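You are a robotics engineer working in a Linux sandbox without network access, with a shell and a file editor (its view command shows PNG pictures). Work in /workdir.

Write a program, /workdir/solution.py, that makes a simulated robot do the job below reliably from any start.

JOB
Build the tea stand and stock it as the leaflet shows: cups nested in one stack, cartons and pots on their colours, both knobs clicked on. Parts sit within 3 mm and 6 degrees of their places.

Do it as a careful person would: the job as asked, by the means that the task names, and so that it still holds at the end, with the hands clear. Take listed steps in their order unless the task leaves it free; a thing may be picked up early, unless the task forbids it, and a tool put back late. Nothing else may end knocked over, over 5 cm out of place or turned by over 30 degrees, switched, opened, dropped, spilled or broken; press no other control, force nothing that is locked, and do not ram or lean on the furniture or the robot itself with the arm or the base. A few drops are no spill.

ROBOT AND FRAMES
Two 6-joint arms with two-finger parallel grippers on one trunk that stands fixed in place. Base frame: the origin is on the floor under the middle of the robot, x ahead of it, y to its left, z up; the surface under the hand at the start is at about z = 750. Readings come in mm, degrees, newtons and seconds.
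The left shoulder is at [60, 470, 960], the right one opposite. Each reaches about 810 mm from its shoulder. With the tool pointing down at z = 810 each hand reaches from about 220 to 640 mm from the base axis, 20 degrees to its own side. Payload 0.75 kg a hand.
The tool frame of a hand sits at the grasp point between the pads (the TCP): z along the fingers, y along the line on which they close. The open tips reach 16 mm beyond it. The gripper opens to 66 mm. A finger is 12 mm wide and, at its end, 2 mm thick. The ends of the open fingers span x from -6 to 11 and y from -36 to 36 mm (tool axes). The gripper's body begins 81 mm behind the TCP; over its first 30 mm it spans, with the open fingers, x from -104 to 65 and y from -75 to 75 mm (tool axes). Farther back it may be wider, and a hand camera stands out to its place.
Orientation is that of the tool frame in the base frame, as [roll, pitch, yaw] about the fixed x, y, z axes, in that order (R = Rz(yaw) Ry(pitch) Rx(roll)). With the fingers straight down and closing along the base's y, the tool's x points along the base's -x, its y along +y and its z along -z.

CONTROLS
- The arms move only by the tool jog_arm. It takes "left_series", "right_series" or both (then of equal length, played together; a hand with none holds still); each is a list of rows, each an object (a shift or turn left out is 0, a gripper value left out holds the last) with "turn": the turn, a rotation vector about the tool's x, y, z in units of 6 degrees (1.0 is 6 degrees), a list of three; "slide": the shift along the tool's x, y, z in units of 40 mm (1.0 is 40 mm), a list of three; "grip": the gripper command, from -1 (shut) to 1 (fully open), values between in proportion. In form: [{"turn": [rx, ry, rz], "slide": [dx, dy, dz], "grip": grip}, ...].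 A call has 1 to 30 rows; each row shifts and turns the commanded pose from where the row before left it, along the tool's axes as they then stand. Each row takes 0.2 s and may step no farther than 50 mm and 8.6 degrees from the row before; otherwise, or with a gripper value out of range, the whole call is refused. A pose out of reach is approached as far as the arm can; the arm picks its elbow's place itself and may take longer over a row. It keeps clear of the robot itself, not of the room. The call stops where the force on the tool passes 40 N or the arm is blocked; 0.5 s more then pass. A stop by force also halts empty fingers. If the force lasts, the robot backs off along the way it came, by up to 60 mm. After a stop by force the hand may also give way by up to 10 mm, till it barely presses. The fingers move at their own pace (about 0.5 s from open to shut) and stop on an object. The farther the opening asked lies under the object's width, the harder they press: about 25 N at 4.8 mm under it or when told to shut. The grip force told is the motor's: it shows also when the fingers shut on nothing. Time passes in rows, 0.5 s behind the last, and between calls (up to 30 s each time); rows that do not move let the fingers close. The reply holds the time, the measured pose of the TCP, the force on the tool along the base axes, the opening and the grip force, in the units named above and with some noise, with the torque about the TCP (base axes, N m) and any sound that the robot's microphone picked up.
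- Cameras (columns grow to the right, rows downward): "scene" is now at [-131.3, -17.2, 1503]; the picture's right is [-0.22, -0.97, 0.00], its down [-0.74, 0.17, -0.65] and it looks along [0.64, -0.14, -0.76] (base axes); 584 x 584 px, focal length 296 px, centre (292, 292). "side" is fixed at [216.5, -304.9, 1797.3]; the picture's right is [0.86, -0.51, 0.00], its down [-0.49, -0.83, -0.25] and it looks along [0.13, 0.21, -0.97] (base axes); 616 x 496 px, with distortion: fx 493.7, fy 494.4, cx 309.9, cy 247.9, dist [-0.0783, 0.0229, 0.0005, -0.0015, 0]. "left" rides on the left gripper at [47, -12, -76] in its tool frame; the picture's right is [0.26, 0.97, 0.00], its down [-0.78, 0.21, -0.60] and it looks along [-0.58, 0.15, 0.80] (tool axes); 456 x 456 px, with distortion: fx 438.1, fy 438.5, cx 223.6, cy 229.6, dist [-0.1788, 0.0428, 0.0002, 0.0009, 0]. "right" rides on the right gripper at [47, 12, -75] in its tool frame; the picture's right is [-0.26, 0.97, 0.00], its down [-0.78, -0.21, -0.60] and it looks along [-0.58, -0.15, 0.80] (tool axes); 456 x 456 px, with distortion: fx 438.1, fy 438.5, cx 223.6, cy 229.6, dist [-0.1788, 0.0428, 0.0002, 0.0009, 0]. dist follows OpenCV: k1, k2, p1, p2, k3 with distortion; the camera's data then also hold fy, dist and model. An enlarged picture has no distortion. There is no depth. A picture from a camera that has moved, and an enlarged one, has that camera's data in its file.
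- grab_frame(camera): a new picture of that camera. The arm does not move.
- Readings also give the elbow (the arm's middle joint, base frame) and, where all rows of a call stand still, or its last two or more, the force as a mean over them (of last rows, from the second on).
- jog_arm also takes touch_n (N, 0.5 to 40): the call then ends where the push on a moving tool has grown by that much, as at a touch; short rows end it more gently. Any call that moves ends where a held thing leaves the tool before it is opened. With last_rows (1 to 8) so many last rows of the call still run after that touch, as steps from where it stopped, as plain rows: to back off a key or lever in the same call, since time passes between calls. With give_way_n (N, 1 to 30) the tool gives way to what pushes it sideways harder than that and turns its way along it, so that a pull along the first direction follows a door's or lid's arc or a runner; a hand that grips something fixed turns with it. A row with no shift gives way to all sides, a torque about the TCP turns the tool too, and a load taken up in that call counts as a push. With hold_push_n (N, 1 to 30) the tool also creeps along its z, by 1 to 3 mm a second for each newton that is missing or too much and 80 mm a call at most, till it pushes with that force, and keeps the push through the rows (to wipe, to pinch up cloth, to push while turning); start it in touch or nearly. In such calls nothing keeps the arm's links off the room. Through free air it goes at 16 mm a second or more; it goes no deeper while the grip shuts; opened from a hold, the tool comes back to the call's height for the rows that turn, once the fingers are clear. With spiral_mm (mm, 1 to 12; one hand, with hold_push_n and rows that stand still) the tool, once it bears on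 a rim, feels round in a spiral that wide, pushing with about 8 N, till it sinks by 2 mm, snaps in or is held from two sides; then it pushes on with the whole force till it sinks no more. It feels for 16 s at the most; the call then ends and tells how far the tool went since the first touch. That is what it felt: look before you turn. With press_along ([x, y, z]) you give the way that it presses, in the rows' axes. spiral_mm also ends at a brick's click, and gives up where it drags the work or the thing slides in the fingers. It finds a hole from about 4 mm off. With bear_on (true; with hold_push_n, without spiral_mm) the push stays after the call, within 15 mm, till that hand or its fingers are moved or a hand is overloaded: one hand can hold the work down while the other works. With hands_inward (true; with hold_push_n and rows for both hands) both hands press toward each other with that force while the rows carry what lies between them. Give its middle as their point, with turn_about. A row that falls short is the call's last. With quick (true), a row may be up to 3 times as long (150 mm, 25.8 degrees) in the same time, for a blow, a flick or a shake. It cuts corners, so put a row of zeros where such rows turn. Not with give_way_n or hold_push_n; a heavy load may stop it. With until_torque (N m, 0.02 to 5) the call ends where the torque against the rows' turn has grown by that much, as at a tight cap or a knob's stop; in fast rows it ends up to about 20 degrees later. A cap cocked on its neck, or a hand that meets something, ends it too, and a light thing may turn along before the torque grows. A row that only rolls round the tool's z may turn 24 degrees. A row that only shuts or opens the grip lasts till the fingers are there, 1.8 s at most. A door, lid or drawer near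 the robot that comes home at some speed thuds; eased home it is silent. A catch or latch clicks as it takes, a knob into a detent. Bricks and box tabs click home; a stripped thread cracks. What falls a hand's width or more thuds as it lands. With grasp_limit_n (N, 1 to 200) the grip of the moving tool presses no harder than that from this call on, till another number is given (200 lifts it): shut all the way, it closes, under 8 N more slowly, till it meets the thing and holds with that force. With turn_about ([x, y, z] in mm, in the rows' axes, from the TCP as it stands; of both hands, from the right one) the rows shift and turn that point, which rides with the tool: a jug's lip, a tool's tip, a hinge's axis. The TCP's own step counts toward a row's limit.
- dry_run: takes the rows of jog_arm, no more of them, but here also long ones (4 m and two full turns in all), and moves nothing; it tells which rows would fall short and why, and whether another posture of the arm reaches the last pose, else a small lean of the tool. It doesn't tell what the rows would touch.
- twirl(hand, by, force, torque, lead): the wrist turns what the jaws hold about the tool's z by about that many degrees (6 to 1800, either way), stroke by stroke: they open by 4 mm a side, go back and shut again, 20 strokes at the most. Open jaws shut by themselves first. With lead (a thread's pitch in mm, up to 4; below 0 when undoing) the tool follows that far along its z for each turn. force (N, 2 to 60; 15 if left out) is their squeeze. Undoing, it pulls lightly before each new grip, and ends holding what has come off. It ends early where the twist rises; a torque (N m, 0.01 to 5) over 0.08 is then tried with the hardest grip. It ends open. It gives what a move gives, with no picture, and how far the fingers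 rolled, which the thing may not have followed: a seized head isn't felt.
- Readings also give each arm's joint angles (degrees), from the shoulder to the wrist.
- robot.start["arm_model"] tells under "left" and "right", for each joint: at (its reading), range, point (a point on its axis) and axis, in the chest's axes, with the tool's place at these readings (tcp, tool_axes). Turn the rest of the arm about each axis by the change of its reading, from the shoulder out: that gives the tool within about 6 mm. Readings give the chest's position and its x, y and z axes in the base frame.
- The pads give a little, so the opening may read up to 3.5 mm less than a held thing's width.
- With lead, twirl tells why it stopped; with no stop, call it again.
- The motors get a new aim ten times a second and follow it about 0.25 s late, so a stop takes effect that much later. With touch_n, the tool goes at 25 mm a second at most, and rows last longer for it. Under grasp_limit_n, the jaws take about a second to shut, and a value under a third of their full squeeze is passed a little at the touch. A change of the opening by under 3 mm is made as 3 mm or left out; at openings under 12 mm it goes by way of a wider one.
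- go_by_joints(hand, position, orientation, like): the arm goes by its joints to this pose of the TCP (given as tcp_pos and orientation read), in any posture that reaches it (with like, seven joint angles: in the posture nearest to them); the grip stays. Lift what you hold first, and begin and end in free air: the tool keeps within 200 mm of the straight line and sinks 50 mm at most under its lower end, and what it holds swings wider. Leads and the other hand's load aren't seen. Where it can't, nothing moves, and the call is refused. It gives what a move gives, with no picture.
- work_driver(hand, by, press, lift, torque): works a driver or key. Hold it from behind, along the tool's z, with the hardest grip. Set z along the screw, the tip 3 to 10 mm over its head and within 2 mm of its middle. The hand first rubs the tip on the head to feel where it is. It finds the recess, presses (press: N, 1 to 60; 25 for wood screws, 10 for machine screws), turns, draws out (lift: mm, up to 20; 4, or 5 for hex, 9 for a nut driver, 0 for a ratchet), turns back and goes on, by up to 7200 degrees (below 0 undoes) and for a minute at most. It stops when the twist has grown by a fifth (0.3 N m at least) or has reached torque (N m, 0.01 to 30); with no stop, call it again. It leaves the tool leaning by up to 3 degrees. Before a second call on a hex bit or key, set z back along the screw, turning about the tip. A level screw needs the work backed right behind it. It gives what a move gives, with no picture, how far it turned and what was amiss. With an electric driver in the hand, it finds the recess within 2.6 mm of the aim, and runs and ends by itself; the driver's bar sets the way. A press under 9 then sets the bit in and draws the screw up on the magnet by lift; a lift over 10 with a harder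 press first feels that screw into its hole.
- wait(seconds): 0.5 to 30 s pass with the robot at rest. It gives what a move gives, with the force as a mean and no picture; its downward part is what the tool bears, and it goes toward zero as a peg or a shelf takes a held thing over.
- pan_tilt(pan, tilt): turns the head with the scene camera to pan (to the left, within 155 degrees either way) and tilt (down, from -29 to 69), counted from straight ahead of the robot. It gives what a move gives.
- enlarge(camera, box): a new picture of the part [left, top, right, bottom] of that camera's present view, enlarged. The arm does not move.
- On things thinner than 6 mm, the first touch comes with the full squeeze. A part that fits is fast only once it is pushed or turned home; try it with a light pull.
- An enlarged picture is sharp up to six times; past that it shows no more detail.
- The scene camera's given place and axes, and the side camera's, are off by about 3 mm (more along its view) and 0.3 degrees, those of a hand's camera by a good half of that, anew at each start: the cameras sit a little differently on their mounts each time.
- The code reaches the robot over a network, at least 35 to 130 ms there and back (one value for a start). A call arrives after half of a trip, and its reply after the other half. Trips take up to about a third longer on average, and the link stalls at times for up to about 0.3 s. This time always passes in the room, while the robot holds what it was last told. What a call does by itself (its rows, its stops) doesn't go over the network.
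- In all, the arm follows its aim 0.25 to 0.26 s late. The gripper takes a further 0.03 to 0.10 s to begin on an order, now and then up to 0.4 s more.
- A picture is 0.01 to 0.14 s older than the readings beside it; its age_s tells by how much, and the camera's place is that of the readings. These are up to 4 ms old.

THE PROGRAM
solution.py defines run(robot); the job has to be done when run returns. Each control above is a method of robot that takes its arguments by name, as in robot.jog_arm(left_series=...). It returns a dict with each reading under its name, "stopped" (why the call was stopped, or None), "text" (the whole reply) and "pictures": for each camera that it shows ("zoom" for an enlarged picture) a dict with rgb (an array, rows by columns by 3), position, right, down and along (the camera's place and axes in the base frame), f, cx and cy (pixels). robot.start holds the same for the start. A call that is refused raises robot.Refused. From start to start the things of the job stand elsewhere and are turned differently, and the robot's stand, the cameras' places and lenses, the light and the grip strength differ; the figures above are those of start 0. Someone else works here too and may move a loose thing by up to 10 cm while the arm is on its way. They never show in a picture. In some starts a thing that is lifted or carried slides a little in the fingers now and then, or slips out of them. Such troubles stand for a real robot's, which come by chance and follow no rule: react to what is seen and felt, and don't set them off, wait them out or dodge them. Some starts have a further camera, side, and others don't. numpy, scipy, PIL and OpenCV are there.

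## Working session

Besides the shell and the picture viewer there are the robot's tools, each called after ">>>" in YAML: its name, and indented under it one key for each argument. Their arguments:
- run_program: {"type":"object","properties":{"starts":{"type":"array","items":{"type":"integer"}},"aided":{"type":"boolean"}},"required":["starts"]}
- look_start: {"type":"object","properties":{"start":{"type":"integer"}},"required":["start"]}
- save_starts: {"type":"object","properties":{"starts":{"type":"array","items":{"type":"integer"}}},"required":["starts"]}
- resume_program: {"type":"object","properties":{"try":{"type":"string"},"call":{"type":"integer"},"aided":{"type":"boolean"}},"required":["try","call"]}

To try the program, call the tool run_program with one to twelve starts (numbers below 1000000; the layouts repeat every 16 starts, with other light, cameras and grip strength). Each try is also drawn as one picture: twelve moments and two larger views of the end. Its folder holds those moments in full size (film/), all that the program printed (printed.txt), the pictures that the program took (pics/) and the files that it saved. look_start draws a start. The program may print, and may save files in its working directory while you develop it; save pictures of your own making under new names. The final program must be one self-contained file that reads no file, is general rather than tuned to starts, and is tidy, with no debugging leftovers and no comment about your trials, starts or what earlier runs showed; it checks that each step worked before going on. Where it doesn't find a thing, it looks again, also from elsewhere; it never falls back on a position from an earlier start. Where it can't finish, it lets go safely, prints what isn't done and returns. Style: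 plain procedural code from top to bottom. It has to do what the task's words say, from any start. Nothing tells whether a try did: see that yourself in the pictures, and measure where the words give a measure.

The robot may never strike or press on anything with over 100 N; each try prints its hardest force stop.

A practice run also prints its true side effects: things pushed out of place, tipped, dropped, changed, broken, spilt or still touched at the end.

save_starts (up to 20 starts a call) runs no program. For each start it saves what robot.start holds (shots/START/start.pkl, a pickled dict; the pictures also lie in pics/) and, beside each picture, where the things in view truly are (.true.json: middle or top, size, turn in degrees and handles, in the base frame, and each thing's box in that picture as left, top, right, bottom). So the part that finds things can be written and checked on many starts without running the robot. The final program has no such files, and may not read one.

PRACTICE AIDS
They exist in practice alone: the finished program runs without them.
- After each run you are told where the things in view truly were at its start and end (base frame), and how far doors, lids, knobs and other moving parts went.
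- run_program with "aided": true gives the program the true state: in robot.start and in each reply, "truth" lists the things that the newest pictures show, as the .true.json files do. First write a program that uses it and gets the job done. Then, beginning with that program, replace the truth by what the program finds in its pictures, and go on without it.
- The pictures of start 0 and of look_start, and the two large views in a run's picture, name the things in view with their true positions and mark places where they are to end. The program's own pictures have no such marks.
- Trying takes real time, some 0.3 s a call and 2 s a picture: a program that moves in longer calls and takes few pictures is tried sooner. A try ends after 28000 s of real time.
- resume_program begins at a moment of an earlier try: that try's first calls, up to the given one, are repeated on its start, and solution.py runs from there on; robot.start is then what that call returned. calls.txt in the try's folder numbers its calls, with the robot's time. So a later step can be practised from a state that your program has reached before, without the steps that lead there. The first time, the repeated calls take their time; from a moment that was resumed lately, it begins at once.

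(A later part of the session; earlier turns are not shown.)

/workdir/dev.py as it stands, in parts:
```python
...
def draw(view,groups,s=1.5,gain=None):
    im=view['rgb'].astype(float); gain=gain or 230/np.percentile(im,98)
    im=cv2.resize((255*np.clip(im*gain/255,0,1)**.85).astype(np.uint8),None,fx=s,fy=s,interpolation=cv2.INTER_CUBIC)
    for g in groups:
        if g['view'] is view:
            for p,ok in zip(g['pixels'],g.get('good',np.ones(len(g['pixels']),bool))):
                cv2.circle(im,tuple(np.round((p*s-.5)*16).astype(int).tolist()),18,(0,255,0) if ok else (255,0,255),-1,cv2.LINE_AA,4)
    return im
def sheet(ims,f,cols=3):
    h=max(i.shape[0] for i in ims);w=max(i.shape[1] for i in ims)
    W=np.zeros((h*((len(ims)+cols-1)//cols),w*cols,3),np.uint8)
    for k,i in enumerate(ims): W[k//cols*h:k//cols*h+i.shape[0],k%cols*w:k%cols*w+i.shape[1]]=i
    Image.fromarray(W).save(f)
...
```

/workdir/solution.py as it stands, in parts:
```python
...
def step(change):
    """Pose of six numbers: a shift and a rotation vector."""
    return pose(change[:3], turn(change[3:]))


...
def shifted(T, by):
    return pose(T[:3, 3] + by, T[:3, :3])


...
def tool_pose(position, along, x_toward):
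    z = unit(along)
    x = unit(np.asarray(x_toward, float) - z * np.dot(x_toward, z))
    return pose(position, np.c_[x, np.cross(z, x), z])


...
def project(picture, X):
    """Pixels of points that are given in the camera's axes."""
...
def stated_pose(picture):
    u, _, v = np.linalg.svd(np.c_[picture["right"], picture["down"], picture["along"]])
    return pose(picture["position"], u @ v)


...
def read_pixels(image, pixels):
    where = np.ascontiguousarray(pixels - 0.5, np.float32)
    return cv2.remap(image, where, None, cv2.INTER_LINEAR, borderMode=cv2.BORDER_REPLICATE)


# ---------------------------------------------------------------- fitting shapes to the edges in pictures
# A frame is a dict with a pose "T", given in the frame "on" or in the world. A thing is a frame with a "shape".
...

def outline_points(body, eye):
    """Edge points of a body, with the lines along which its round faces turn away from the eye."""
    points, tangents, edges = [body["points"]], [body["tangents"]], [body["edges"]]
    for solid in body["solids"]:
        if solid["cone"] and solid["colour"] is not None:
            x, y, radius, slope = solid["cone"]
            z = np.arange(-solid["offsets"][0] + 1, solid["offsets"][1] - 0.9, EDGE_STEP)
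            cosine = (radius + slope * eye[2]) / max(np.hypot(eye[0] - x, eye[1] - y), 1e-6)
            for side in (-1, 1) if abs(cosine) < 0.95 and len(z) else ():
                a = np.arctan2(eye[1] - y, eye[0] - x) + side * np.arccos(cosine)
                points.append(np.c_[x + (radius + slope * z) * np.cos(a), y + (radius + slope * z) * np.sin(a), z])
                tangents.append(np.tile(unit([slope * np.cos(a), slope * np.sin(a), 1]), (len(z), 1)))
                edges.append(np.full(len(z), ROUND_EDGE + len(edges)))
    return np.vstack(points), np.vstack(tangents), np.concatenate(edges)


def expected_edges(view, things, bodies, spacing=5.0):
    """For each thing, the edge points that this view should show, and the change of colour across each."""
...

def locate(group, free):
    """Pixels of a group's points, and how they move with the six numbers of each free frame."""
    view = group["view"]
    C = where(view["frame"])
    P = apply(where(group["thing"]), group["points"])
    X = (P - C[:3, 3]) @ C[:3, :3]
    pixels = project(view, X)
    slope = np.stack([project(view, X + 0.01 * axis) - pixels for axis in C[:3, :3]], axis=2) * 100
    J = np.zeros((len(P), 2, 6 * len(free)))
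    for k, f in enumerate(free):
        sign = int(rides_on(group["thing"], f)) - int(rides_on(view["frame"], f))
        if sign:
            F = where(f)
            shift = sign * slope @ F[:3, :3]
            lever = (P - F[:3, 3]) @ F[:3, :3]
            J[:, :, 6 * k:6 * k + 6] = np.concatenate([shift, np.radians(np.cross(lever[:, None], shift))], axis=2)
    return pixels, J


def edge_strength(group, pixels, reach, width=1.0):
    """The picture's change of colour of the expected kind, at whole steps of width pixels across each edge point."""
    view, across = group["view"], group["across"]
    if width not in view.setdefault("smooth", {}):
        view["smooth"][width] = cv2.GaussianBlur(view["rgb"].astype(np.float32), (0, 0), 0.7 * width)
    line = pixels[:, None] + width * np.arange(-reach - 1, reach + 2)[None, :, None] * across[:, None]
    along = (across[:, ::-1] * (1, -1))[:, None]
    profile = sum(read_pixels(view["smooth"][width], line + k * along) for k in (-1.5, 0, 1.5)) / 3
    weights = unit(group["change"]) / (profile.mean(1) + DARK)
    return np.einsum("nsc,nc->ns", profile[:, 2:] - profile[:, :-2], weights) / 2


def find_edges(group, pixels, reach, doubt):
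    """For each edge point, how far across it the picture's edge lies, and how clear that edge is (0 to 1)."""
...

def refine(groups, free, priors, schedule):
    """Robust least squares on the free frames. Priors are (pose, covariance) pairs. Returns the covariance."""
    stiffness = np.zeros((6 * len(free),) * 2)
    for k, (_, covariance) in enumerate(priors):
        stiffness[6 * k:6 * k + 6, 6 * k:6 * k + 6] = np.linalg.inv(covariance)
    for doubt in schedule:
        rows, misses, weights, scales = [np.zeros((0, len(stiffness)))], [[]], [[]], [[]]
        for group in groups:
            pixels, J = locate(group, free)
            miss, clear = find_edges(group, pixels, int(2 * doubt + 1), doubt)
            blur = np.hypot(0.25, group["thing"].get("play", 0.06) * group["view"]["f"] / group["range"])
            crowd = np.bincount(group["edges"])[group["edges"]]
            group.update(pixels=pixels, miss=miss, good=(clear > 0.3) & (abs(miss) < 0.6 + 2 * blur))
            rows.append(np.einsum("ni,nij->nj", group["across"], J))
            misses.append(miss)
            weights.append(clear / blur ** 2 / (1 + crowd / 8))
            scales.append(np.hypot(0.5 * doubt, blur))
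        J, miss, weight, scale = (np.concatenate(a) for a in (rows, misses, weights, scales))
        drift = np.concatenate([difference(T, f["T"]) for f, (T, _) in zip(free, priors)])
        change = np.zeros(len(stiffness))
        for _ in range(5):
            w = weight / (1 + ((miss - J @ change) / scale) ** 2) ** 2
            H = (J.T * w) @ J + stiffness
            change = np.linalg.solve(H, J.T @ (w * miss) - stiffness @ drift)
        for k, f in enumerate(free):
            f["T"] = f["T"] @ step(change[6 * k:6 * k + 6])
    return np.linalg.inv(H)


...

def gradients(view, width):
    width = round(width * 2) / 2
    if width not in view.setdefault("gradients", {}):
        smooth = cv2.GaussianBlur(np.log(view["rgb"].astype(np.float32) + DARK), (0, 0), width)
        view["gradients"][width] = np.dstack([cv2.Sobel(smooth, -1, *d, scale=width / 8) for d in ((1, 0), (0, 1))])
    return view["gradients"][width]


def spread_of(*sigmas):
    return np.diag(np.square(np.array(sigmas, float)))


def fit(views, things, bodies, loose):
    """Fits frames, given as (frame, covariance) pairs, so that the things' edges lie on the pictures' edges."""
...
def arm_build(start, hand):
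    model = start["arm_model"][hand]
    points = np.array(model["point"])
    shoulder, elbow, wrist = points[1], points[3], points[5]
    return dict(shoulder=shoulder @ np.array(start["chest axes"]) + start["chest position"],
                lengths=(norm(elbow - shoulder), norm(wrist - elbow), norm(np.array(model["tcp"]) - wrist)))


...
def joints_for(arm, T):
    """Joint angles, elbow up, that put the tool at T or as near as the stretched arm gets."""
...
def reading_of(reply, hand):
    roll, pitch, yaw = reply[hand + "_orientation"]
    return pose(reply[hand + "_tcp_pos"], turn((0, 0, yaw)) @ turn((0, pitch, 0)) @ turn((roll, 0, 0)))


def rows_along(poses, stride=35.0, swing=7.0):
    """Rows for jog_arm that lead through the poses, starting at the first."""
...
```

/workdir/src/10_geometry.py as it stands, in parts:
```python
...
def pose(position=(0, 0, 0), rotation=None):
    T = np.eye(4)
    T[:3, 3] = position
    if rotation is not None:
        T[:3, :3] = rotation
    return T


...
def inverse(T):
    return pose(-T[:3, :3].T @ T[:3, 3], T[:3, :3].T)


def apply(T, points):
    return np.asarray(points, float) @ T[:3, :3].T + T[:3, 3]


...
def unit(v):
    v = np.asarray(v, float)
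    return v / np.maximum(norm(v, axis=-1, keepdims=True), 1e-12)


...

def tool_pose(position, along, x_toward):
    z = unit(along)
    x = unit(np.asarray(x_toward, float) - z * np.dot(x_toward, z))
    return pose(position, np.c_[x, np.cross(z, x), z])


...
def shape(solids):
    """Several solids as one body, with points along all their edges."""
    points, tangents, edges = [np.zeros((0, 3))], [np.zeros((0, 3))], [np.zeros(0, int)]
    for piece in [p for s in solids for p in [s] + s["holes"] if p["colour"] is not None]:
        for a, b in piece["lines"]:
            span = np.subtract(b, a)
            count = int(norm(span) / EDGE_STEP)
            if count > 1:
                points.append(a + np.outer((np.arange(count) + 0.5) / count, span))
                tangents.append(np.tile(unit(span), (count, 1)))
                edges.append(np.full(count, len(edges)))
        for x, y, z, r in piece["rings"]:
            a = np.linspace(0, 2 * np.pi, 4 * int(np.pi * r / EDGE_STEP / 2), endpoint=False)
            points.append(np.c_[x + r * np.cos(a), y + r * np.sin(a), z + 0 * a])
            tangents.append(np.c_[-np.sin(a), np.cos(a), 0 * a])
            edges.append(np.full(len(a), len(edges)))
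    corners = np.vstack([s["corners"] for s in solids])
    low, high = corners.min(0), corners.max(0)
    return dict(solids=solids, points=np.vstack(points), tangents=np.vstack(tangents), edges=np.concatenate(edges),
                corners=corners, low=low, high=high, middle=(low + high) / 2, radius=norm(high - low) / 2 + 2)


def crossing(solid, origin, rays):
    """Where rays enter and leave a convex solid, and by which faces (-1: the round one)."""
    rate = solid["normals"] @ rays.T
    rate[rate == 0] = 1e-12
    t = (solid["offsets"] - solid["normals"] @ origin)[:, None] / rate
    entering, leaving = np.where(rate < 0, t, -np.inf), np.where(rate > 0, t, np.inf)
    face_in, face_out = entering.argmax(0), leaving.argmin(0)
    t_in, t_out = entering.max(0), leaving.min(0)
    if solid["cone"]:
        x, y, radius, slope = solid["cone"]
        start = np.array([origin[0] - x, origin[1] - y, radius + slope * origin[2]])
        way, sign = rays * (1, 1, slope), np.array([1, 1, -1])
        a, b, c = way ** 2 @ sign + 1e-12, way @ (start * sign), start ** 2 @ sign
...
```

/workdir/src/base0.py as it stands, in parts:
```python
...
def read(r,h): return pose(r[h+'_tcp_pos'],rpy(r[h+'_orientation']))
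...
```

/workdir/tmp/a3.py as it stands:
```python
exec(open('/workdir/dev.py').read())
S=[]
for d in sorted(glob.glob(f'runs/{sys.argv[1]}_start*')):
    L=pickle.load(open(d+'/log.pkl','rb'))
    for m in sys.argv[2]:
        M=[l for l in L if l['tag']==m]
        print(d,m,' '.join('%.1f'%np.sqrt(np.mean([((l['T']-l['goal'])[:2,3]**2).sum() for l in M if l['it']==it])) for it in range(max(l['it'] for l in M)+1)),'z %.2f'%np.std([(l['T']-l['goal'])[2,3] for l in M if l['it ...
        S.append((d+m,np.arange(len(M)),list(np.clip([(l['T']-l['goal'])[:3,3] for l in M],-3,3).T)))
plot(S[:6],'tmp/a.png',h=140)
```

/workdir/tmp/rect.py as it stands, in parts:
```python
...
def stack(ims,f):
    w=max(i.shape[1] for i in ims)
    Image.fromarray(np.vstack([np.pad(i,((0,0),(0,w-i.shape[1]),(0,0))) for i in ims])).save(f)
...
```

View /workdir/tmp/a.png

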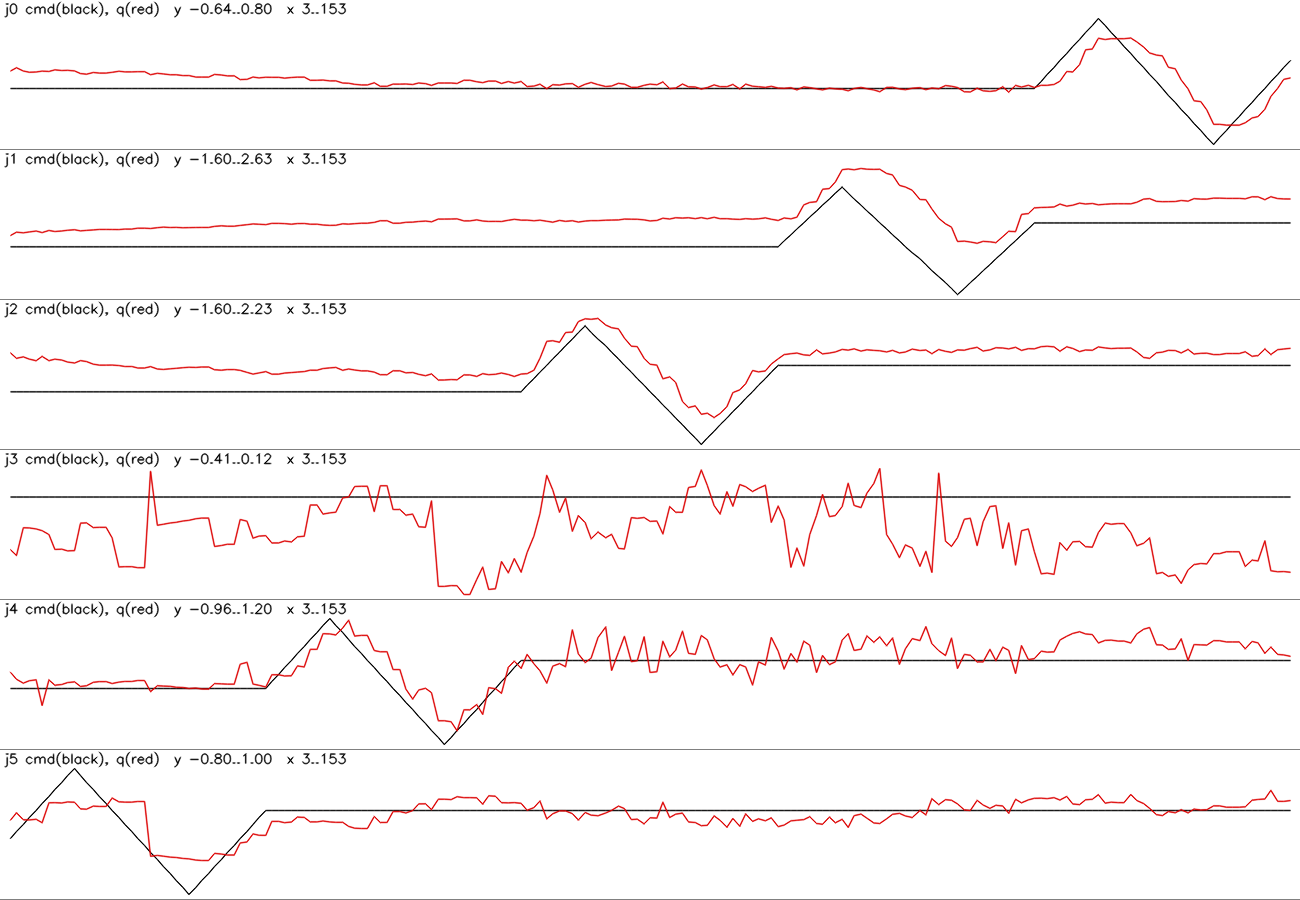

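```bash
cd /workdir; export OMP_NUM_THREADS=1 OPENBLAS_NUM_THREADS=1; cat > tmp/a5.py <<'EOF'
exec(open('/workdir/dev.py').read())
ims=[]
for s in (3,14):
    st,L=pickle.load(open(f'runs/005_start{s}/log.pkl','rb'))
    ims+=[draw(p,[],.9) for p in L if p['tag']=='scene'][::-1]
    print([ (p['f'],p['rgb'].shape) for p in L if p['tag']=='scene'])
sheet(ims,'tmp/a.png')
EOF
python3 tmp/a5.py; ls runs/005_start3/pics | head -5; python3 -c "
import pickle;s=pickle.load(open('/workdir/shots/3/start.pkl','rb'));print(s.keys());print(s['arm_model']['left']);print({k:v for k,v in s['pictures']['left'].items() if k!='rgb'})"
```

```text
[(1460.9, (584, 584, 3)), (1460.9, (584, 584, 3)), (1460.9, (584, 584, 3))]
[(1485.7, (584, 584, 3)), (1485.7, (584, 584, 3)), (1485.7, (584, 584, 3))]
000_left.json
000_left.png
000_right.json
000_right.png
000_scene.json
dict_keys(['stopped', 'text', 'time_s', 'left_tcp_pos', 'left_orientation', 'left_contact_force', 'left_ft_torque', 'left_gripper_width', 'left_finger_force', 'left_joint angles', 'left_elbow', 'right_tcp_pos', 'right_orientation', 'right_contact_force', 'right_ft_torque', 'right_gripper_width', 'right_finger_force', 'right_joint angles', 'right_elbow', 'chest position', 'chest axes', 'head pan, tilt', 'pictures', 'arm_model'])
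{'at': [60.18, 14.64, 0.0, 70.17, 0.09, 96.41, 59.89], 'range': [[-175.0, 175.0], [-104.0, 70.0], [0.0, 0.0], [2.0, 178.0], [-175.0, 175.0], [-105.0, 126.0], [-175.0, 175.0]], 'point': [[60.0, 470.0, -48.0], [60.0, 470.0, 0.0], [60.0, 470.0, 0.0], [126.4, 354.2, 275.2], [225.4, 181.4, 293.3], [275.0, 95.0, 302.4], [273.7, 96.9, 197.6]], 'axis': [[0.0, 0.0, -1.0], [0.8676, 0.4973, 0.0], [0.0, 0.0, 0.0], [0.8676, 0.4973, 0.0], [-0.4953, 0.864, -0.0905], [0.8676, 0.4972, -0.0016], [0.0119, -0.0176, 0.9998]], 'slides': [False, False, False, False, False, False, False], 'tcp': [272.7, 98.5, 102.7], 'tool_axes': [[-0.9999, 0.0042, 0.0112], [0.0044, 0.9998, 0.0175], [-0.0111, 0.0176, -0.9998]]}
{'position': array([ 226.5,   83.9, 1138.6]), 'right': array([-0.2513,  0.9677,  0.0196]), 'down': array([0.7832, 0.1913, 0.5916]), 'along': array([ 0.5688,  0.164 , -0.8059]), 'f': 438.1, 'cx': 223.6, 'cy': 229.6, 'fy': 438.5, 'dist': array([-0.1788,  0.0428,  0.0002,  0.0009,  0.    ]), 'model': 'radial', 'age_s': 0.032}
```

View /workdir/tmp/a.png

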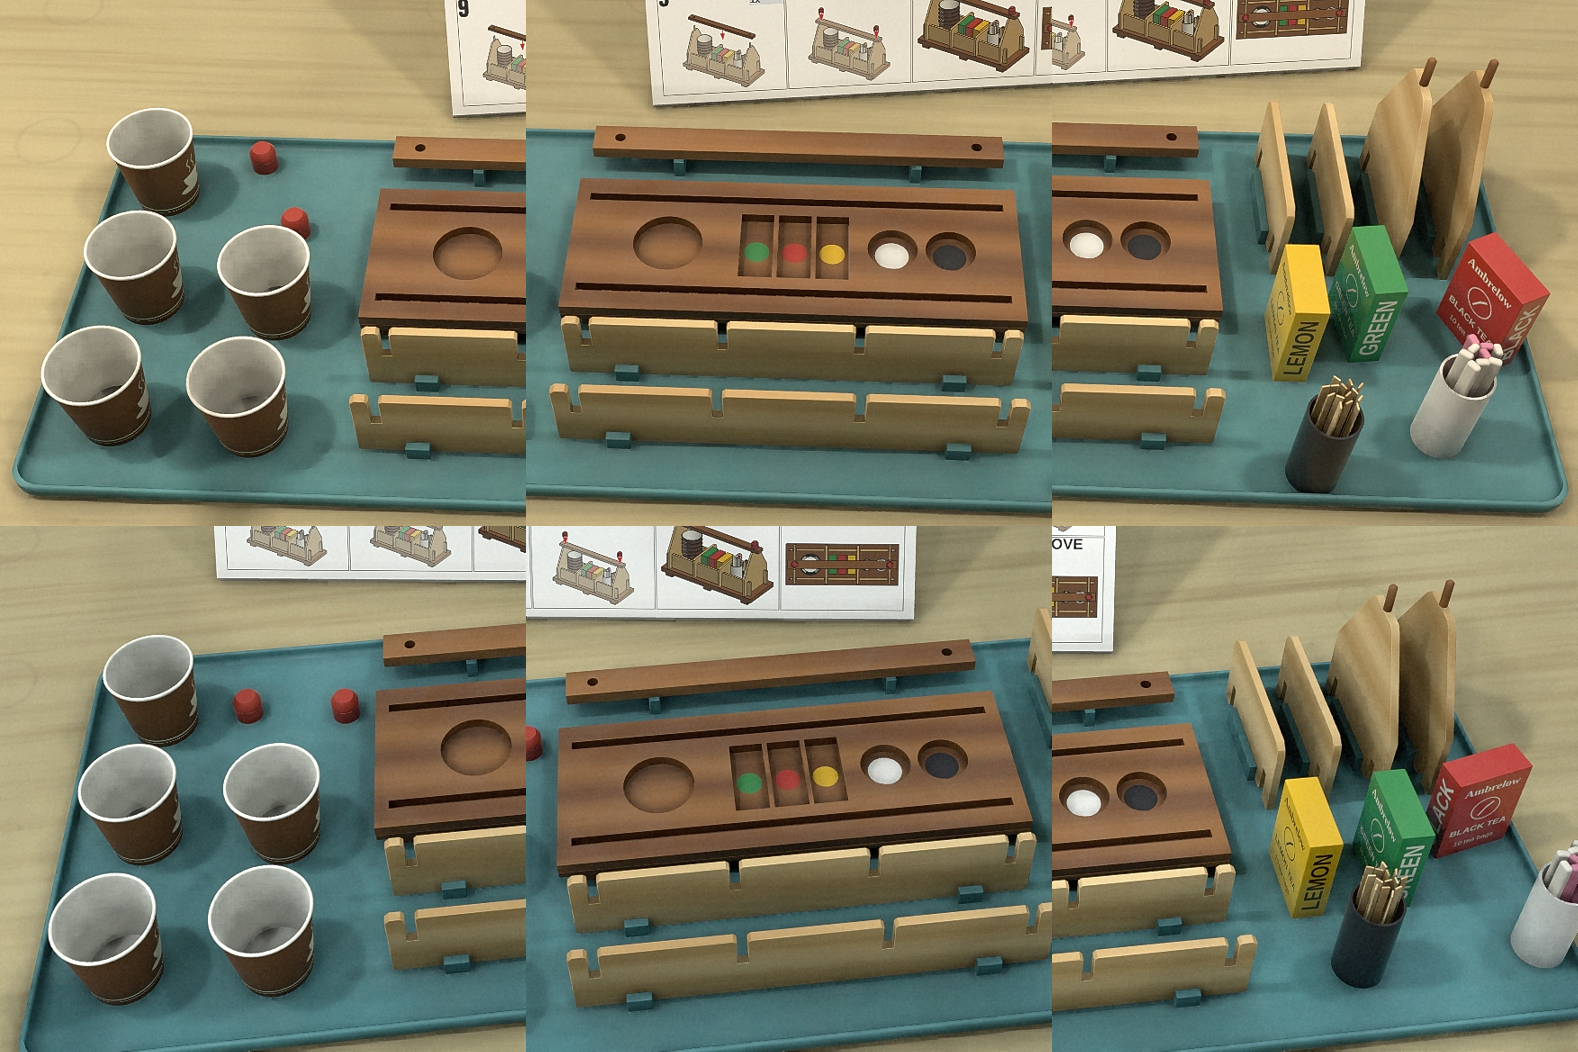

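```bash
cd /workdir; cat > src/e3.py <<'EOF'
import pickle,time
def run(robot):
    log=[]; S={'r':robot.start}
    arms={h:arm_build(robot.start,h) for h in('left','right')}
    cmd={h:reading_of(robot.start,h) for h in arms}
    rng=np.random.default_rng(1)
    def go(h,Ts,tag,it=0):
        rows=rows_along([cmd[h]]+list(Ts))
        while rows:
            r=robot.jog_arm(**{h+'_series':rows[:30]}); rows=rows[30:]
            if r['stopped']: print('STOP',r['stopped'])
        cmd[h]=Ts[-1]; S['r']=r
        q=joints_for(arms[h],reading_of(r,h))
        log.append(dict(h=h,tag=tag,it=it,t=r['time_s'],C=cmd[h],cmd=joints_for(arms[h],cmd[h]),q=q,T=reading_of(r,h),goal=S.get('goal'),F=r[h+'_contact_force'],M=r[h+'_ft_torque']))
        return reading_of(r,h)
    go('left',[tool_pose([250,400,1080],[0,0,-1],[-1,0,0])],'park')
    h='right'; arm=arms[h]
    for T0 in (tool_pose([480,-100,950],[.2,.5,-1],[-1,0,0]),tool_pose([560,-90,860],[0,.9,-1],[0,-1,0]),tool_pose([380,-300,930],[0,.1,-1],[-1,0,0])):
        if T0[2,3]<900: T0[2,3]=900
        go(h,[shifted(T0,[0,0,40]),T0],'far')
        for k in range(2):
            G=shifted(T0,rng.normal(size=3)*5)@step(np.r_[0,0,0,rng.normal(size=3)*2]); S['goal']=G
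            for mode,s,gi,gp in (('D',1.0,.3,0),('E',1.0,.6,0),('F',.5,.4,.5),('G',.15,.35,1.)):
                go(h,[shifted(G,[*rng.normal(size=2)*5,45])],'up')
                T=go(h,[shifted(G,[0,0,25]),shifted(G,[0,0,10])],mode,0); last=np.zeros(3)
                for it in range(1,17):
                    e=(G-T)[:3,3]*[1,1,0]
                    T=go(h,[shifted(cmd[h],gi*e+gp*(e-last)-[0,0,s])],mode,it); last=e
    pickle.dump(log,open('log.pkl','wb'))
EOF
cat src/[0-9]*.py src/e3.py > solution.py; sed -i 's/S\[:6\]/S[:8]/; s/\[:3,3\] for l in M\],-3,3)/[:2,3] for l in M],-3,3)/; s/h=140/h=120/' tmp/a3.py
```

```text
(no output)
```

>>> run_program:
  starts: [0,22]

```text
start 0: the program ran to its end; ended at 347 s after 436 calls; force stops 0; side effects: none; picture: runs/014_start0/film.png
truly, at the start (base frame, mm): stand base middle [467.0, -141.0, 768.0], turned -91.0 degrees; long wall middle [374.0, -139.0, 783.0], turned -91.0 degrees; long wall middle [321.0, -139.0, 783.0], turned -91.0 degrees; short divider middle [515.0, -347.0, 788.0], turned -91.0 degrees; short divider middle [514.0, -387.0, 788.0], turned -91.0 degrees; tall end panel middle [514.0, -427.0, 833.0], turned -91.0 degrees; tall end panel middle [513.0, -467.0, 833.0], turned -91.0 degrees; top rail middle [570.0, -142.0, 776.0], turned -91.0 degrees; small tea cup middle [321.0, 199.0, 786.0], turned -145.0 degrees; small tea cup middle [441.0, 175.0, 786.0], turned -91.0 degrees; small tea cup middle [548.0, 196.0, 786.0], turned 22.0 degrees; small tea cup middle [355.0, 57.0, 786.0], turned 1.0 degrees; small tea cup middle [429.0, 82.0, 786.0], turned -91.0 degrees; tea carton middle [392.0, -405.0, 794.0], turned -91.0 degrees; tea carton middle [391.0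, -465.0, 794.0], turned -91.0 degrees; tea carton middle [410.0, -345.0, 794.0], turned 149.0 degrees
truly, at the end (base frame, mm): stand base middle [467.0, -141.0, 768.0], turned -91.0 degrees; long wall middle [374.0, -139.0, 783.0], turned -91.0 degrees; long wall middle [321.0, -139.0, 783.0], turned -91.0 degrees; short divider middle [515.0, -347.0, 788.0], turned -91.0 degrees; short divider middle [514.0, -387.0, 788.0], turned -91.0 degrees; tall end panel middle [514.0, -427.0, 833.0], turned -91.0 degrees; tall end panel middle [513.0, -467.0, 833.0], turned -91.0 degrees; top rail middle [570.0, -142.0, 776.0], turned -91.0 degrees; small tea cup middle [321.0, 199.0, 786.0], turned -145.0 degrees; small tea cup middle [441.0, 175.0, 786.0], turned -91.0 degrees; small tea cup middle [548.0, 196.0, 786.0], turned 22.0 degrees; small tea cup middle [355.0, 57.0, 786.0], turned 1.0 degrees; small tea cup middle [429.0, 82.0, 786.0], turned -91.0 degrees; tea carton middle [392.0, -405.0, 794.0], turned -91.0 degrees; tea carton middle [391.0, -465.0, 794.0], turned -91.0 degrees; tea carton middle [410.0, -345.0, 794.0], turned 149.0 degrees

start 22: the program ran to its end; ended at 344 s after 436 calls; force stops 0; side effects: none; picture: runs/014_start22/film.png
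truly, at the start (base frame, mm): stand base middle [479.0, -45.0, 768.0], turned -91.0 degrees; long wall middle [386.0, -44.0, 783.0], turned -91.0 degrees; long wall middle [333.0, -44.0, 783.0], turned -91.0 degrees; short divider middle [528.0, -251.0, 788.0], turned -91.0 degrees; short divider middle [528.0, -291.0, 788.0], turned -91.0 degrees; tall end panel middle [528.0, -331.0, 833.0], turned -91.0 degrees; tall end panel middle [527.0, -371.0, 833.0], turned -91.0 degrees; top rail middle [582.0, -46.0, 776.0], turned -91.0 degrees; small tea cup middle [352.0, 271.0, 786.0], turned -91.0 degrees; small tea cup middle [452.0, 270.0, 786.0], turned -91.0 degrees; small tea cup middle [552.0, 269.0, 786.0], turned -91.0 degrees; small tea cup middle [346.0, 178.0, 786.0], turned -91.0 degrees; small tea cup middle [441.0, 177.0, 786.0], turned -91.0 degrees; tea carton middle [304.0, -60.0, 794.0], turned 178.0 degrees; tea carton middle [405.0, -370.0, 794.0], turned -91.0 degrees; tea carton middle [423.0, -247.0, 794.0], turned 83.0 degrees
truly, at the end (base frame, mm): stand base middle [479.0, -45.0, 768.0], turned -91.0 degrees; long wall middle [386.0, -44.0, 783.0], turned -91.0 degrees; long wall middle [333.0, -44.0, 783.0], turned -91.0 degrees; short divider middle [528.0, -251.0, 788.0], turned -91.0 degrees; short divider middle [528.0, -291.0, 788.0], turned -91.0 degrees; tall end panel middle [528.0, -331.0, 833.0], turned -91.0 degrees; tall end panel middle [527.0, -371.0, 833.0], turned -91.0 degrees; top rail middle [582.0, -46.0, 776.0], turned -91.0 degrees; small tea cup middle [352.0, 271.0, 786.0], turned -91.0 degrees; small tea cup middle [452.0, 270.0, 786.0], turned -91.0 degrees; small tea cup middle [552.0, 269.0, 786.0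], turned -91.0 degrees; small tea cup middle [346.0, 178.0, 786.0], turned -91.0 degrees; small tea cup middle [441.0, 177.0, 786.0], turned -91.0 degrees; tea carton middle [304.0, -60.0, 794.0], turned 178.0 degrees; tea carton middle [405.0, -370.0, 794.0], turned -91.0 degrees; tea carton middle [423.0, -247.0, 794.0], turned 83.0 degrees
```

```bash
cd /workdir; export OMP_NUM_THREADS=1 OPENBLAS_NUM_THREADS=1; python3 tmp/a3.py 014 DEFG
```

```text
runs/014_start0 D 3.0 2.2 2.0 1.2 1.1 1.0 1.1 1.0 0.8 0.6 0.6 0.6 0.7 0.8 0.7 0.9 0.8 z 3.04 rot 0.51
runs/014_start0 E 2.9 1.8 0.8 0.8 0.6 0.7 0.7 0.7 0.6 0.6 0.7 0.8 0.9 1.1 1.1 1.1 1.2 z 2.97 rot 0.42
runs/014_start0 F 2.3 1.1 0.9 0.8 0.6 0.6 0.5 0.6 0.8 0.5 0.6 0.6 0.5 0.6 0.6 0.6 0.6 z 3.64 rot 0.51
runs/014_start0 G 2.9 1.9 1.6 1.4 1.1 1.2 1.1 0.7 0.7 0.7 0.5 0.5 0.5 0.5 0.5 0.6 0.6 z 3.19 rot 0.48
runs/014_start22 D 2.6 2.1 1.5 0.7 0.6 0.5 0.5 0.5 0.5 0.3 0.4 0.5 0.5 0.6 0.5 0.5 0.5 z 4.68 rot 0.67
runs/014_start22 E 3.1 1.4 0.9 0.6 0.7 0.6 0.7 0.6 0.6 0.5 0.6 0.8 0.7 0.8 0.8 0.8 0.8 z 2.33 rot 0.45
runs/014_start22 F 2.6 0.9 1.0 0.7 0.7 0.7 0.7 0.6 0.6 0.5 0.8 0.4 0.4 0.5 0.5 0.5 0.5 z 3.23 rot 0.59
runs/014_start22 G 3.0 1.4 1.5 1.1 1.0 0.9 0.5 0.4 0.4 0.3 0.4 0.4 0.4 0.5 0.4 0.6 0.6 z 3.07 rot 0.54
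```

View /workdir/tmp/a.png

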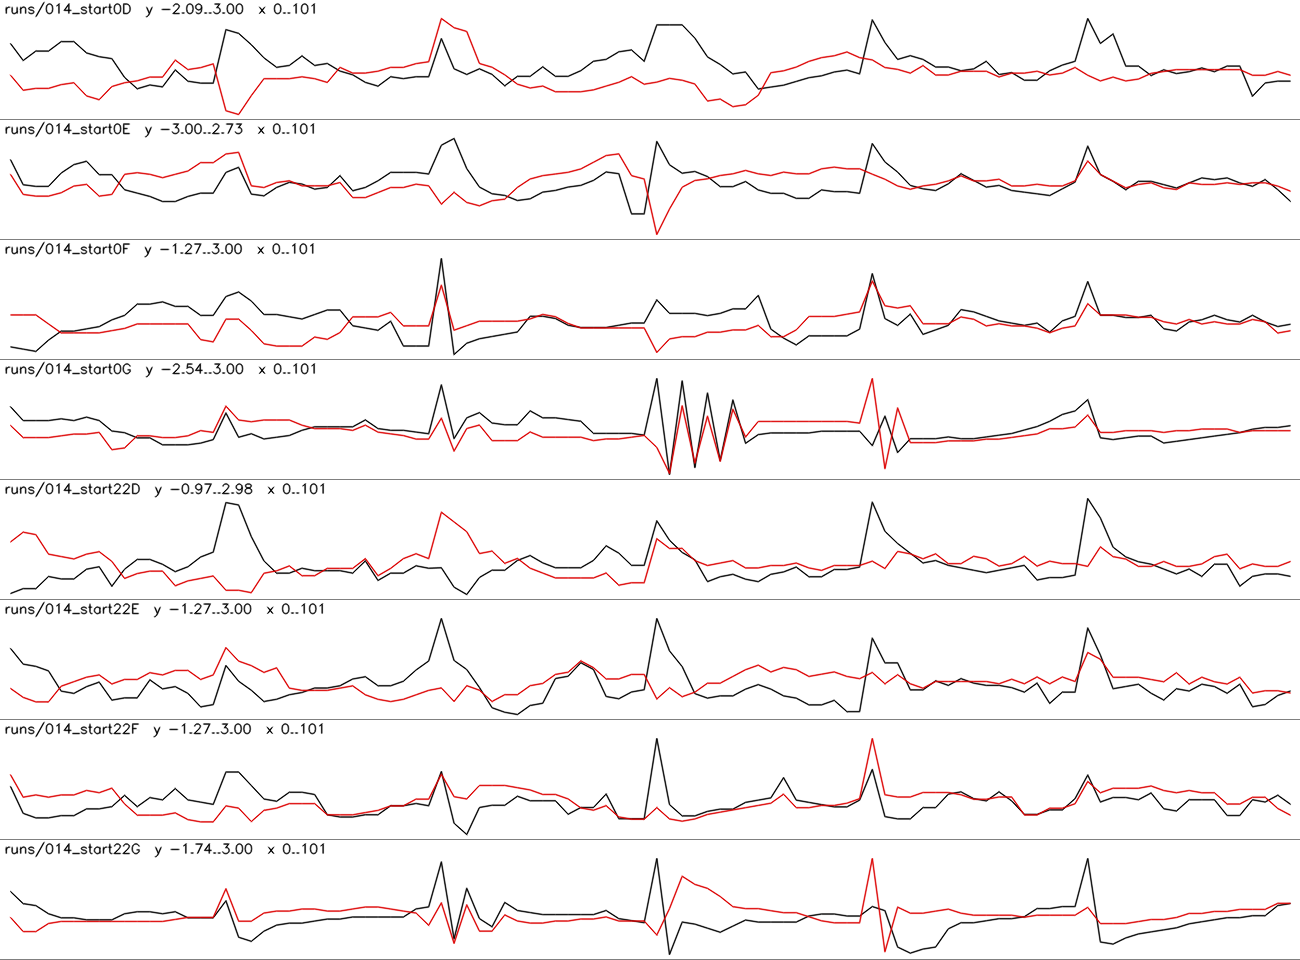

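```bash
cd /workdir; cp -r src src_old1
cat > src/00_head.py <<'EOF'
"""Builds the tea stand of the leaflet and stocks it."""
import itertools

import cv2
import numpy as np
from numpy.linalg import norm
from scipy.spatial import ConvexHull

EDGE_STEP = 1.5          # mm between the points that stand for an edge
ROUND_EDGE = 500         # edges numbered from here on are outlines of round faces
DARK = 6.0               # added to pixel values before their logarithm is taken
UP = np.array([0.0, 0.0, 1.0])

STATE = {"covariance": np.zeros((0, 0))}     # also the robot, its last reply and the scene camera
FRAMES = []                                  # every pose that is estimated
ARMS = {}
THINGS = {}


EOF
python3 - <<'EOF'
s=open('/workdir/src/10_geometry.py').read()
s=s.replace('''def tool_pose(position''','''def nearest_rotation(axes):
    u, _, v = np.linalg.svd(np.array(axes, float).T)
    return u @ v


def tool_pose(position''')
s=s.replace('''    corners = np.vstack([s["corners"] for s in solids])
    low, high = corners.min(0), corners.max(0)
    return dict(solids=solids, points=np.vstack(points), tangents=np.vstack(tangents), edges=np.concatenate(edges),
                corners=corners, low=low, high=high, middle=(low + high) / 2, radius=norm(high - low) / 2 + 2)
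''','''    corners = np.vstack([s["corners"] for s in solids])
    low, high = corners.min(0), corners.max(0)
    return dict(solids=solids, points=np.vstack(points), tangents=np.vstack(tangents), edges=np.concatenate(edges),
                cage=np.vstack([cage_of(s) for s in solids]), corners=corners, low=low, high=high,
                middle=(low + high) / 2, radius=norm(high - low) / 2 + 2)


def cage_of(solid):
    """Points along all edges of a solid, by which it is tested against others."""
    corners = solid["corners"]
    if solid["cone"]:
        pairs = [(i, i + 12) for i in range(12)] + [(k + i, k + (i + 1) % 12) for i in range(12) for k in (0, 12)]
    else:
        touching = abs(corners @ solid["normals"].T - solid["offsets"]) < 0.02
        pairs = np.argwhere(np.triu(touching.astype(int) @ touching.T, 1) >= 2)
    points = [np.linspace(corners[i], corners[j], 2 + min(40, int(norm(corners[i] - corners[j]) / 7)))[1:-1] for i, j in pairs]
    return np.vstack([corners] + points)
''')
open('/workdir/src/10_geometry.py','w').write(s)

s=open('/workdir/src/30_vision.py').read()
a=s.index("# ---------------------------------------------------------------- fitting shapes")
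head=s[:a].replace('''    u, _, v = np.linalg.svd(np.c_[picture["right"], picture["down"], picture["along"]])
    return pose(picture["position"], u @ v)''','''    return pose(picture["position"], nearest_rotation([picture["right"], picture["down"], picture["along"]]))''')
outline=s[s.index("def outline_points"):s.index("def locate")]
edges=s[s.index("def edge_strength"):s.index("def refine")]
grad=s[s.index("def gradients"):s.index("def spread_of")]
new=head+'''# ---------------------------------------------------------------- what is believed about poses
# A frame is a dict with a pose "T", given in the frame that it rides "on" or in the world. All estimated frames
# share one covariance, in which each has a slot of six numbers. A thing is a frame with a "shape".

def frame(T, on=None, sigmas=None, **more):
    f = dict(T=np.array(T, float), on=on, slot=None, **more)
    if sigmas is not None:
        size = len(STATE["covariance"])
        STATE["covariance"] = np.pad(STATE["covariance"], (0, 6))
        f.update(slot=np.arange(size, size + 6), gear=np.eye(6), total=np.zeros(6))
        FRAMES.append(f)
        loosen(f, sigmas)
    return f


def loosen(f, sigmas, keep=1.0):
    """Adds doubt to a frame's pose, keeping the given share of its former error."""
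    covariance, slot = STATE["covariance"], f["slot"]
    covariance[slot] *= keep
    covariance[:, slot] *= keep
    covariance[slot, slot] += np.square(sigmas)


def put(f, T, on, sigmas):
    """Starts a frame anew at a pose in the world."""
    f.update(T=inverse(where(on)) @ T, on=on)
    loosen(f, sigmas, keep=0)


def where(f):
    return np.eye(4) if f is None else where(f["on"]) @ f["T"]


def carriers(f):
    """The estimated frames whose poses move this one, by their slots."""
    found = {} if f["on"] is None else carriers(f["on"])
    return found if f["slot"] is None else {**found, f["slot"][0]: f}


def nudge(change):
    for f in FRAMES:
        f["T"] = f["T"] @ step(f["gear"] @ change[f["slot"]])
        f["total"] = f["total"] + change[f["slot"]]


def remember():
    return STATE["covariance"].copy(), [dict(f) for f in FRAMES]


def restore(memory):
    STATE["covariance"] = memory[0].copy()
    for f, saved in zip(FRAMES, memory[1]):
        f.update(saved)


def motion(f, against, P):
    """How points of a frame move against another, in world axes, with the slots that matter."""
    mine, others = carriers(f), carriers(against)
    slots, columns = [], []
    for key in sorted(set(mine) ^ set(others)):
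        carrier, sign = (mine[key], 1) if key in mine else (others[key], -1)
        F = where(carrier)
        spin = np.radians(np.cross(F[:3, :3].T[None], (P - F[:3, 3])[:, None])).transpose(0, 2, 1)
        columns.append(sign * np.concatenate([np.broadcast_to(F[:3, :3], spin.shape), spin], axis=2) @ carrier["gear"])
        slots.append(carrier["slot"])
    return np.concatenate(columns, axis=2), np.concatenate(slots)


def doubt_of(thing, against):
    """The standard error of a thing's corners against another frame."""
    J, slots = motion(thing, against, apply(where(thing), [thing["shape"]["low"], thing["shape"]["high"]]))
    return np.sqrt(np.einsum("nij,jk,nik->", J, STATE["covariance"][np.ix_(slots, slots)], J) / 2)


# ---------------------------------------------------------------- fitting shapes to the edges in pictures
# A view is a picture with the "frame" of its camera. A group holds the edge points of one thing in one view.

'''+outline+'''def locate(group):
    """Sets the pixels of a group's points, and returns how they move with the numbers in its slots."""
    view = group["view"]
    C = where(view["frame"])
    P = apply(where(group["thing"]), group["points"])
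    X = (P - C[:3, 3]) @ C[:3, :3]
    group["pixels"] = project(view, X)
    slope = np.stack([project(view, X + 0.01 * axis) - group["pixels"] for axis in C[:3, :3]], axis=2) * 100
    J, group["slots"] = motion(group["thing"], view["frame"], P)
    return slope @ J


def side_by_side(groups, blocks):
    """One matrix of the groups' blocks, with a column for each slot that any of them has."""
    slots = np.unique(np.concatenate([g["slots"] for g in groups]))
    rows = [np.zeros(block.shape[:-1] + slots.shape) for block in blocks]
    for row, group, block in zip(rows, groups, blocks):
        row[..., np.searchsorted(slots, group["slots"])] = block
    return np.concatenate(rows), slots


'''+edges+'''def refine(groups, prior, drift, schedule):
    """Robust least squares on the edges. The drift is the change since the prior. Returns the new covariance."""
    for doubt in schedule:
        blocks, weights, scales = [], [], []
        for group in groups:
            blocks.append(np.einsum("ni,nij->nj", group["across"], locate(group)))
            miss, clear = find_edges(group, group["pixels"], int(2 * doubt + 1), doubt)
            blur = np.hypot(0.3, group["thing"].get("play", 0.1) * group["view"]["f"] / group["range"])
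            crowd = np.bincount(group["edges"])[group["edges"]]
            group.update(miss=miss, good=(clear > 0.3) & (abs(miss) < 0.5 + 2 * blur))
            weights.append(clear / blur ** 2 / (1 + crowd / 5))
            scales.append(np.hypot(0.5 * doubt, blur))
        J, slots = side_by_side(groups, blocks)
        miss, weight, scale = (np.concatenate(a) for a in ([g["miss"] for g in groups], weights, scales))
        stiffness = np.linalg.inv(prior[np.ix_(slots, slots)])
        change = np.zeros(len(slots))
        for _ in range(4):
            w = weight / (1 + ((miss - J @ change) / scale) ** 2) ** 2
            H = (J.T * w) @ J + stiffness
            change = np.linalg.solve(H, J.T @ (w * miss) - stiffness @ drift[slots])
        gain = prior[:, slots] @ stiffness
        total = gain @ (drift[slots] + change)
        nudge(total - drift)
        drift[:] = total
    covariance = prior - gain @ (prior[slots] - np.linalg.solve(H, gain.T))
    return (covariance + covariance.T) / 2


def search(groups, covariance, drift, rounds=4, count=480):
    """Moves the frames to where the edges agree best, among poses drawn from the covariance, if these differ much."""
    some = slice(None, None, max(1, sum(len(g["points"]) for g in groups) // 260))
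    J, slots = side_by_side(groups, [locate(g)[some] for g in groups])
    root = np.linalg.cholesky(covariance[np.ix_(slots, slots)] + 1e-9 * np.eye(len(slots)))
    J = J @ root
    sizes, axes = np.linalg.eigh(np.einsum("nij,nik->jk", J, J) / len(J))
    sizes, axes = np.sqrt(np.maximum(sizes[-6:], 1e-9)), axes[:, -6:]
    if norm(sizes) < 1.5:
        return False
    J = np.split(J @ axes, np.cumsum([len(g["points"][some]) for g in groups])[:-1])
    random = np.random.default_rng(0)
    leaders, jitter = np.zeros((1, 6)), np.ones(6)
    for width in np.geomspace(np.clip(norm(sizes) / 4, 1.5, 7), 1.2, rounds):
        trials = np.repeat(leaders, count // len(leaders), axis=0)
        trials = np.vstack([leaders, trials + random.normal(size=trials.shape) * jitter])
        score = -0.004 * sum(len(slope) for slope in J) * (trials ** 2).sum(1)
        for group, slope in zip(groups, J):
            moved = group["pixels"][some] + np.einsum("nij,hj->hni", slope, trials)
            gradient = read_pixels(gradients(group["view"], width), moved)
            wanted = (group["across"][some, :, None] * unit(group["change"][some])[:, None]).reshape(-1, 6)
            wanted = wanted / (0.08 + 0.15 * norm(group["change"][some], axis=1, keepdims=True))
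            score += np.tanh(np.einsum("hnc,nc->hn", gradient, wanted.astype(np.float32))).sum(1)
        leaders = trials[np.argsort(-score)[:8]]
        jitter = np.minimum(0.6, 0.6 * width / sizes)
    change = covariance[:, slots] @ np.linalg.solve(root.T, axes @ leaders[0])
    nudge(change)
    drift += change
    return True


'''+grad+'''def fit(views, things, bodies):
    """Corrects all frames so that the things' edges lie on the pictures' edges. Well known things come first."""
    prior = covariance = STATE["covariance"]
    drift = np.zeros(len(prior))
    groups = [g for view in views for g in expected_edges(view, things, bodies)]
    steady = [t for t in things if t["slot"] is not None and doubt_of(t, THINGS["tray"]) < 2.5]
    steady += [t for t in things if t is THINGS["tray"]]
    stages = [[g for g in groups if g["view"] is view and any(g["thing"] is t for t in steady)] for view in views]
    stages += [[g for g in groups if g["thing"] is thing] for thing in things if not any(thing is t for t in steady)]
    done = []
    for stage in stages:
        done += stage
        if stage and (search(stage, covariance, drift) or len(done) == len(stage)):
            covariance = refine(done, prior, drift, (2.5, 1.5))
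    groups = [g for view in views for g in expected_edges(view, things, bodies)]
    if groups:
        STATE["covariance"] = refine(groups, prior, drift, (2.0, 1.3, 1.0, 0.8))
    return groups


def agreement(groups, thing=None, view=None):
    """The share of expected edge points that were found, and their number."""
    good = [g["good"] for g in groups if (thing is None or g["thing"] is thing) and (view is None or g["view"] is view)]
    good = np.concatenate(good + [np.zeros(0, bool)])
    return good.sum() / max(len(good), 1), int(good.sum())


'''
open('/workdir/src/30_vision.py','w').write(new)
EOF
sed -n 1,200p tmp/t4.py | head -70; python3 - <<'EOF'
import pickle,numpy as np
st,L=pickle.load(open('/workdir/runs/005_start3/log.pkl','rb'))
print({k:v for k,v in L[0].items() if k not in('rgb','r','cmd')}); print({k:v for k,v in st['pictures']['scene'].items() if k!='rgb'})
EOF
```

```text
exec(open('/workdir/dev.py').read())
from scipy.optimize import least_squares
out=pickle.load(open('/workdir/tmp/e2.pkl','rb'))
def gtorque(arm,q):
    L=links(arm,q); up,fo,ho,wr,to=L
    ms=[(0.8,apply(up,[0,0,200])),(0.32,apply(fo,[0,0,100])),(.41,apply(fo,[0,0,260])),(.115,apply(wr,[0,0,45])),(.25,apply(to,[0,0,-110])),(.17,apply(to,[-70,0,-110])),(.17,apply(to,[0,0,-50]))]
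    first=[0,0,1,2,3,4]
    ax=[(UP,up[:3,3]),(up[:3,1],up[:3,3]),(fo[:3,1],fo[:3,3]),(fo[:3,2],fo[:3,3]),(wr[:3,1],wr[:3,3]),(to[:3,2],to[:3,3])]
    return np.array([sum(np.cross(p-o,[0,0,-9.81e-3*m])@a for m,p in ms[k:]) for (a,o),k in zip(ax,first)])

def twists(arm,q):
    up,fo,ho,wr,to=links(arm,q)
    ax=[(UP,up[:3,3]),(up[:3,1],up[:3,3]),(fo[:3,1],fo[:3,3]),(fo[:3,2],fo[:3,3]),(wr[:3,1],wr[:3,3]),(to[:3,2],to[:3,3])]
    R=to[:3,:3]
    Jq=np.array([np.r_[np.radians(np.cross(a,to[:3,3]-o))@R,a@R] for a,o in ax]).T
    Jb=np.array([np.r_[e@R,0,0,0] for e in np.eye(3)]+[np.r_[np.radians(np.cross(e,to[:3,3]-arm['shoulder']))@R,e@R] for e in np.eye(3)]).T
    return Jq,Jb
for st in out:
    start,res=out[st]
    for h in ('right','left'):
        arm=arm_build(start,h)
        D=[p for p in res if p['hand']==h and p['ag'][0]>.6]
        Tr=[reading_of(p['r'],h) for p in D]; M=inverse(Tr[0])@stated_pose(D[0]); Q=[joints_for(arm,T) for T in Tr]; TG=[gtorque(arm,q) for q in Q]
        Jm=np.array([difference(np.eye(4),M@step(e*.01)@inverse(M))*100 for e in np.eye(6)]).T
        JJ=[twists(arm,q) for q in Q]; W=np.tile([.3,.3,.3,.08,.08,.08],len(D))
        A=np.vstack([np.hstack([Jb,Jq,Jm,Jq*tg,Jq*np.tanh(tg/.02),Jq*(q-np.mean(Q,0))]) for (Jq,Jb),q,tg in zip(JJ,Q,TG)])/W[:,None]
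        for name,sg in (('offs',[0,0,0,0]),('flex',[1,0,0,0]),('+all',[1,1,1,0])):
            sig=np.r_[[2,2,2,.3,.3,.5],[2.5]*6,[2,2,2,.2,.2,.2],np.array([1e-3,.2,.2,1,1,1])*sg[0]+1e-6,np.array([.3]*6)*sg[1]+1e-6,np.array([.02]*6)*sg[2]+1e-6]
            x=np.zeros(36)
            for it in range(7):
                r=np.ravel([difference(pose(arm['shoulder'])@step(x[:6])@pose(-arm['shoulder'])@links(arm,q+x[6:12]+x[18:24]*tg+x[24:30]*np.tanh(tg/.02)+x[30:36]*(q-np.mean(Q,0)))[-1]@M@step(x[12:18])@inverse(M),p['true']@inverse(M)) for p,q,tg in zip(D,Q,TG)])/W
                w=np.repeat(1/(1+(r.reshape(-1,6)**2).mean(1)/(4 if it else 1e6)),6)
                x=x+np.linalg.solve((A.T*w)@A+np.diag(sig**-2),A.T@(w*r)-x/sig**2)
            r=(r*W).reshape(-1,6)
            print(st,h[0],name,'med',np.median(abs(r),0),*(('off',x[6:12],'mount',x[12:15],'flex',x[19:24]) if name=='flex' else ('sign',x[25:30],'gain',x[30:36]*100) if name=='+all' else ()))
        for p,rr,q in zip(D,r,Q):
            if norm(rr[:3])>1.2 or norm(rr[3:])>.4: print('    ',p['tag'],np.round(p['ag'],2),rr,p['sd'][:3])
{'position': array([-131.3,    3.6, 1500.4]), 'right': array([ 0.0477, -0.9989,  0.    ]), 'down': array([-0.7795, -0.0372, -0.6253]), 'along': array([ 0.6246,  0.0298, -0.7804]), 'f': 1460.9, 'cx': -99.3, 'cy': 297.8, 'age_s': 0.024, 'cam': 'scene', 'hand': 'left', 'tag': 'scene'}
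{'position': array([-131.3,    3.6, 1500.4]), 'right': array([ 0.0477, -0.9989,  0.    ]), 'down': array([-0.7795, -0.0372, -0.6253]), 'along': array([ 0.6246,  0.0298, -0.7804]), 'f': 250.1, 'cx': 292.0, 'cy': 292.0, 'age_s': 0.048}
```

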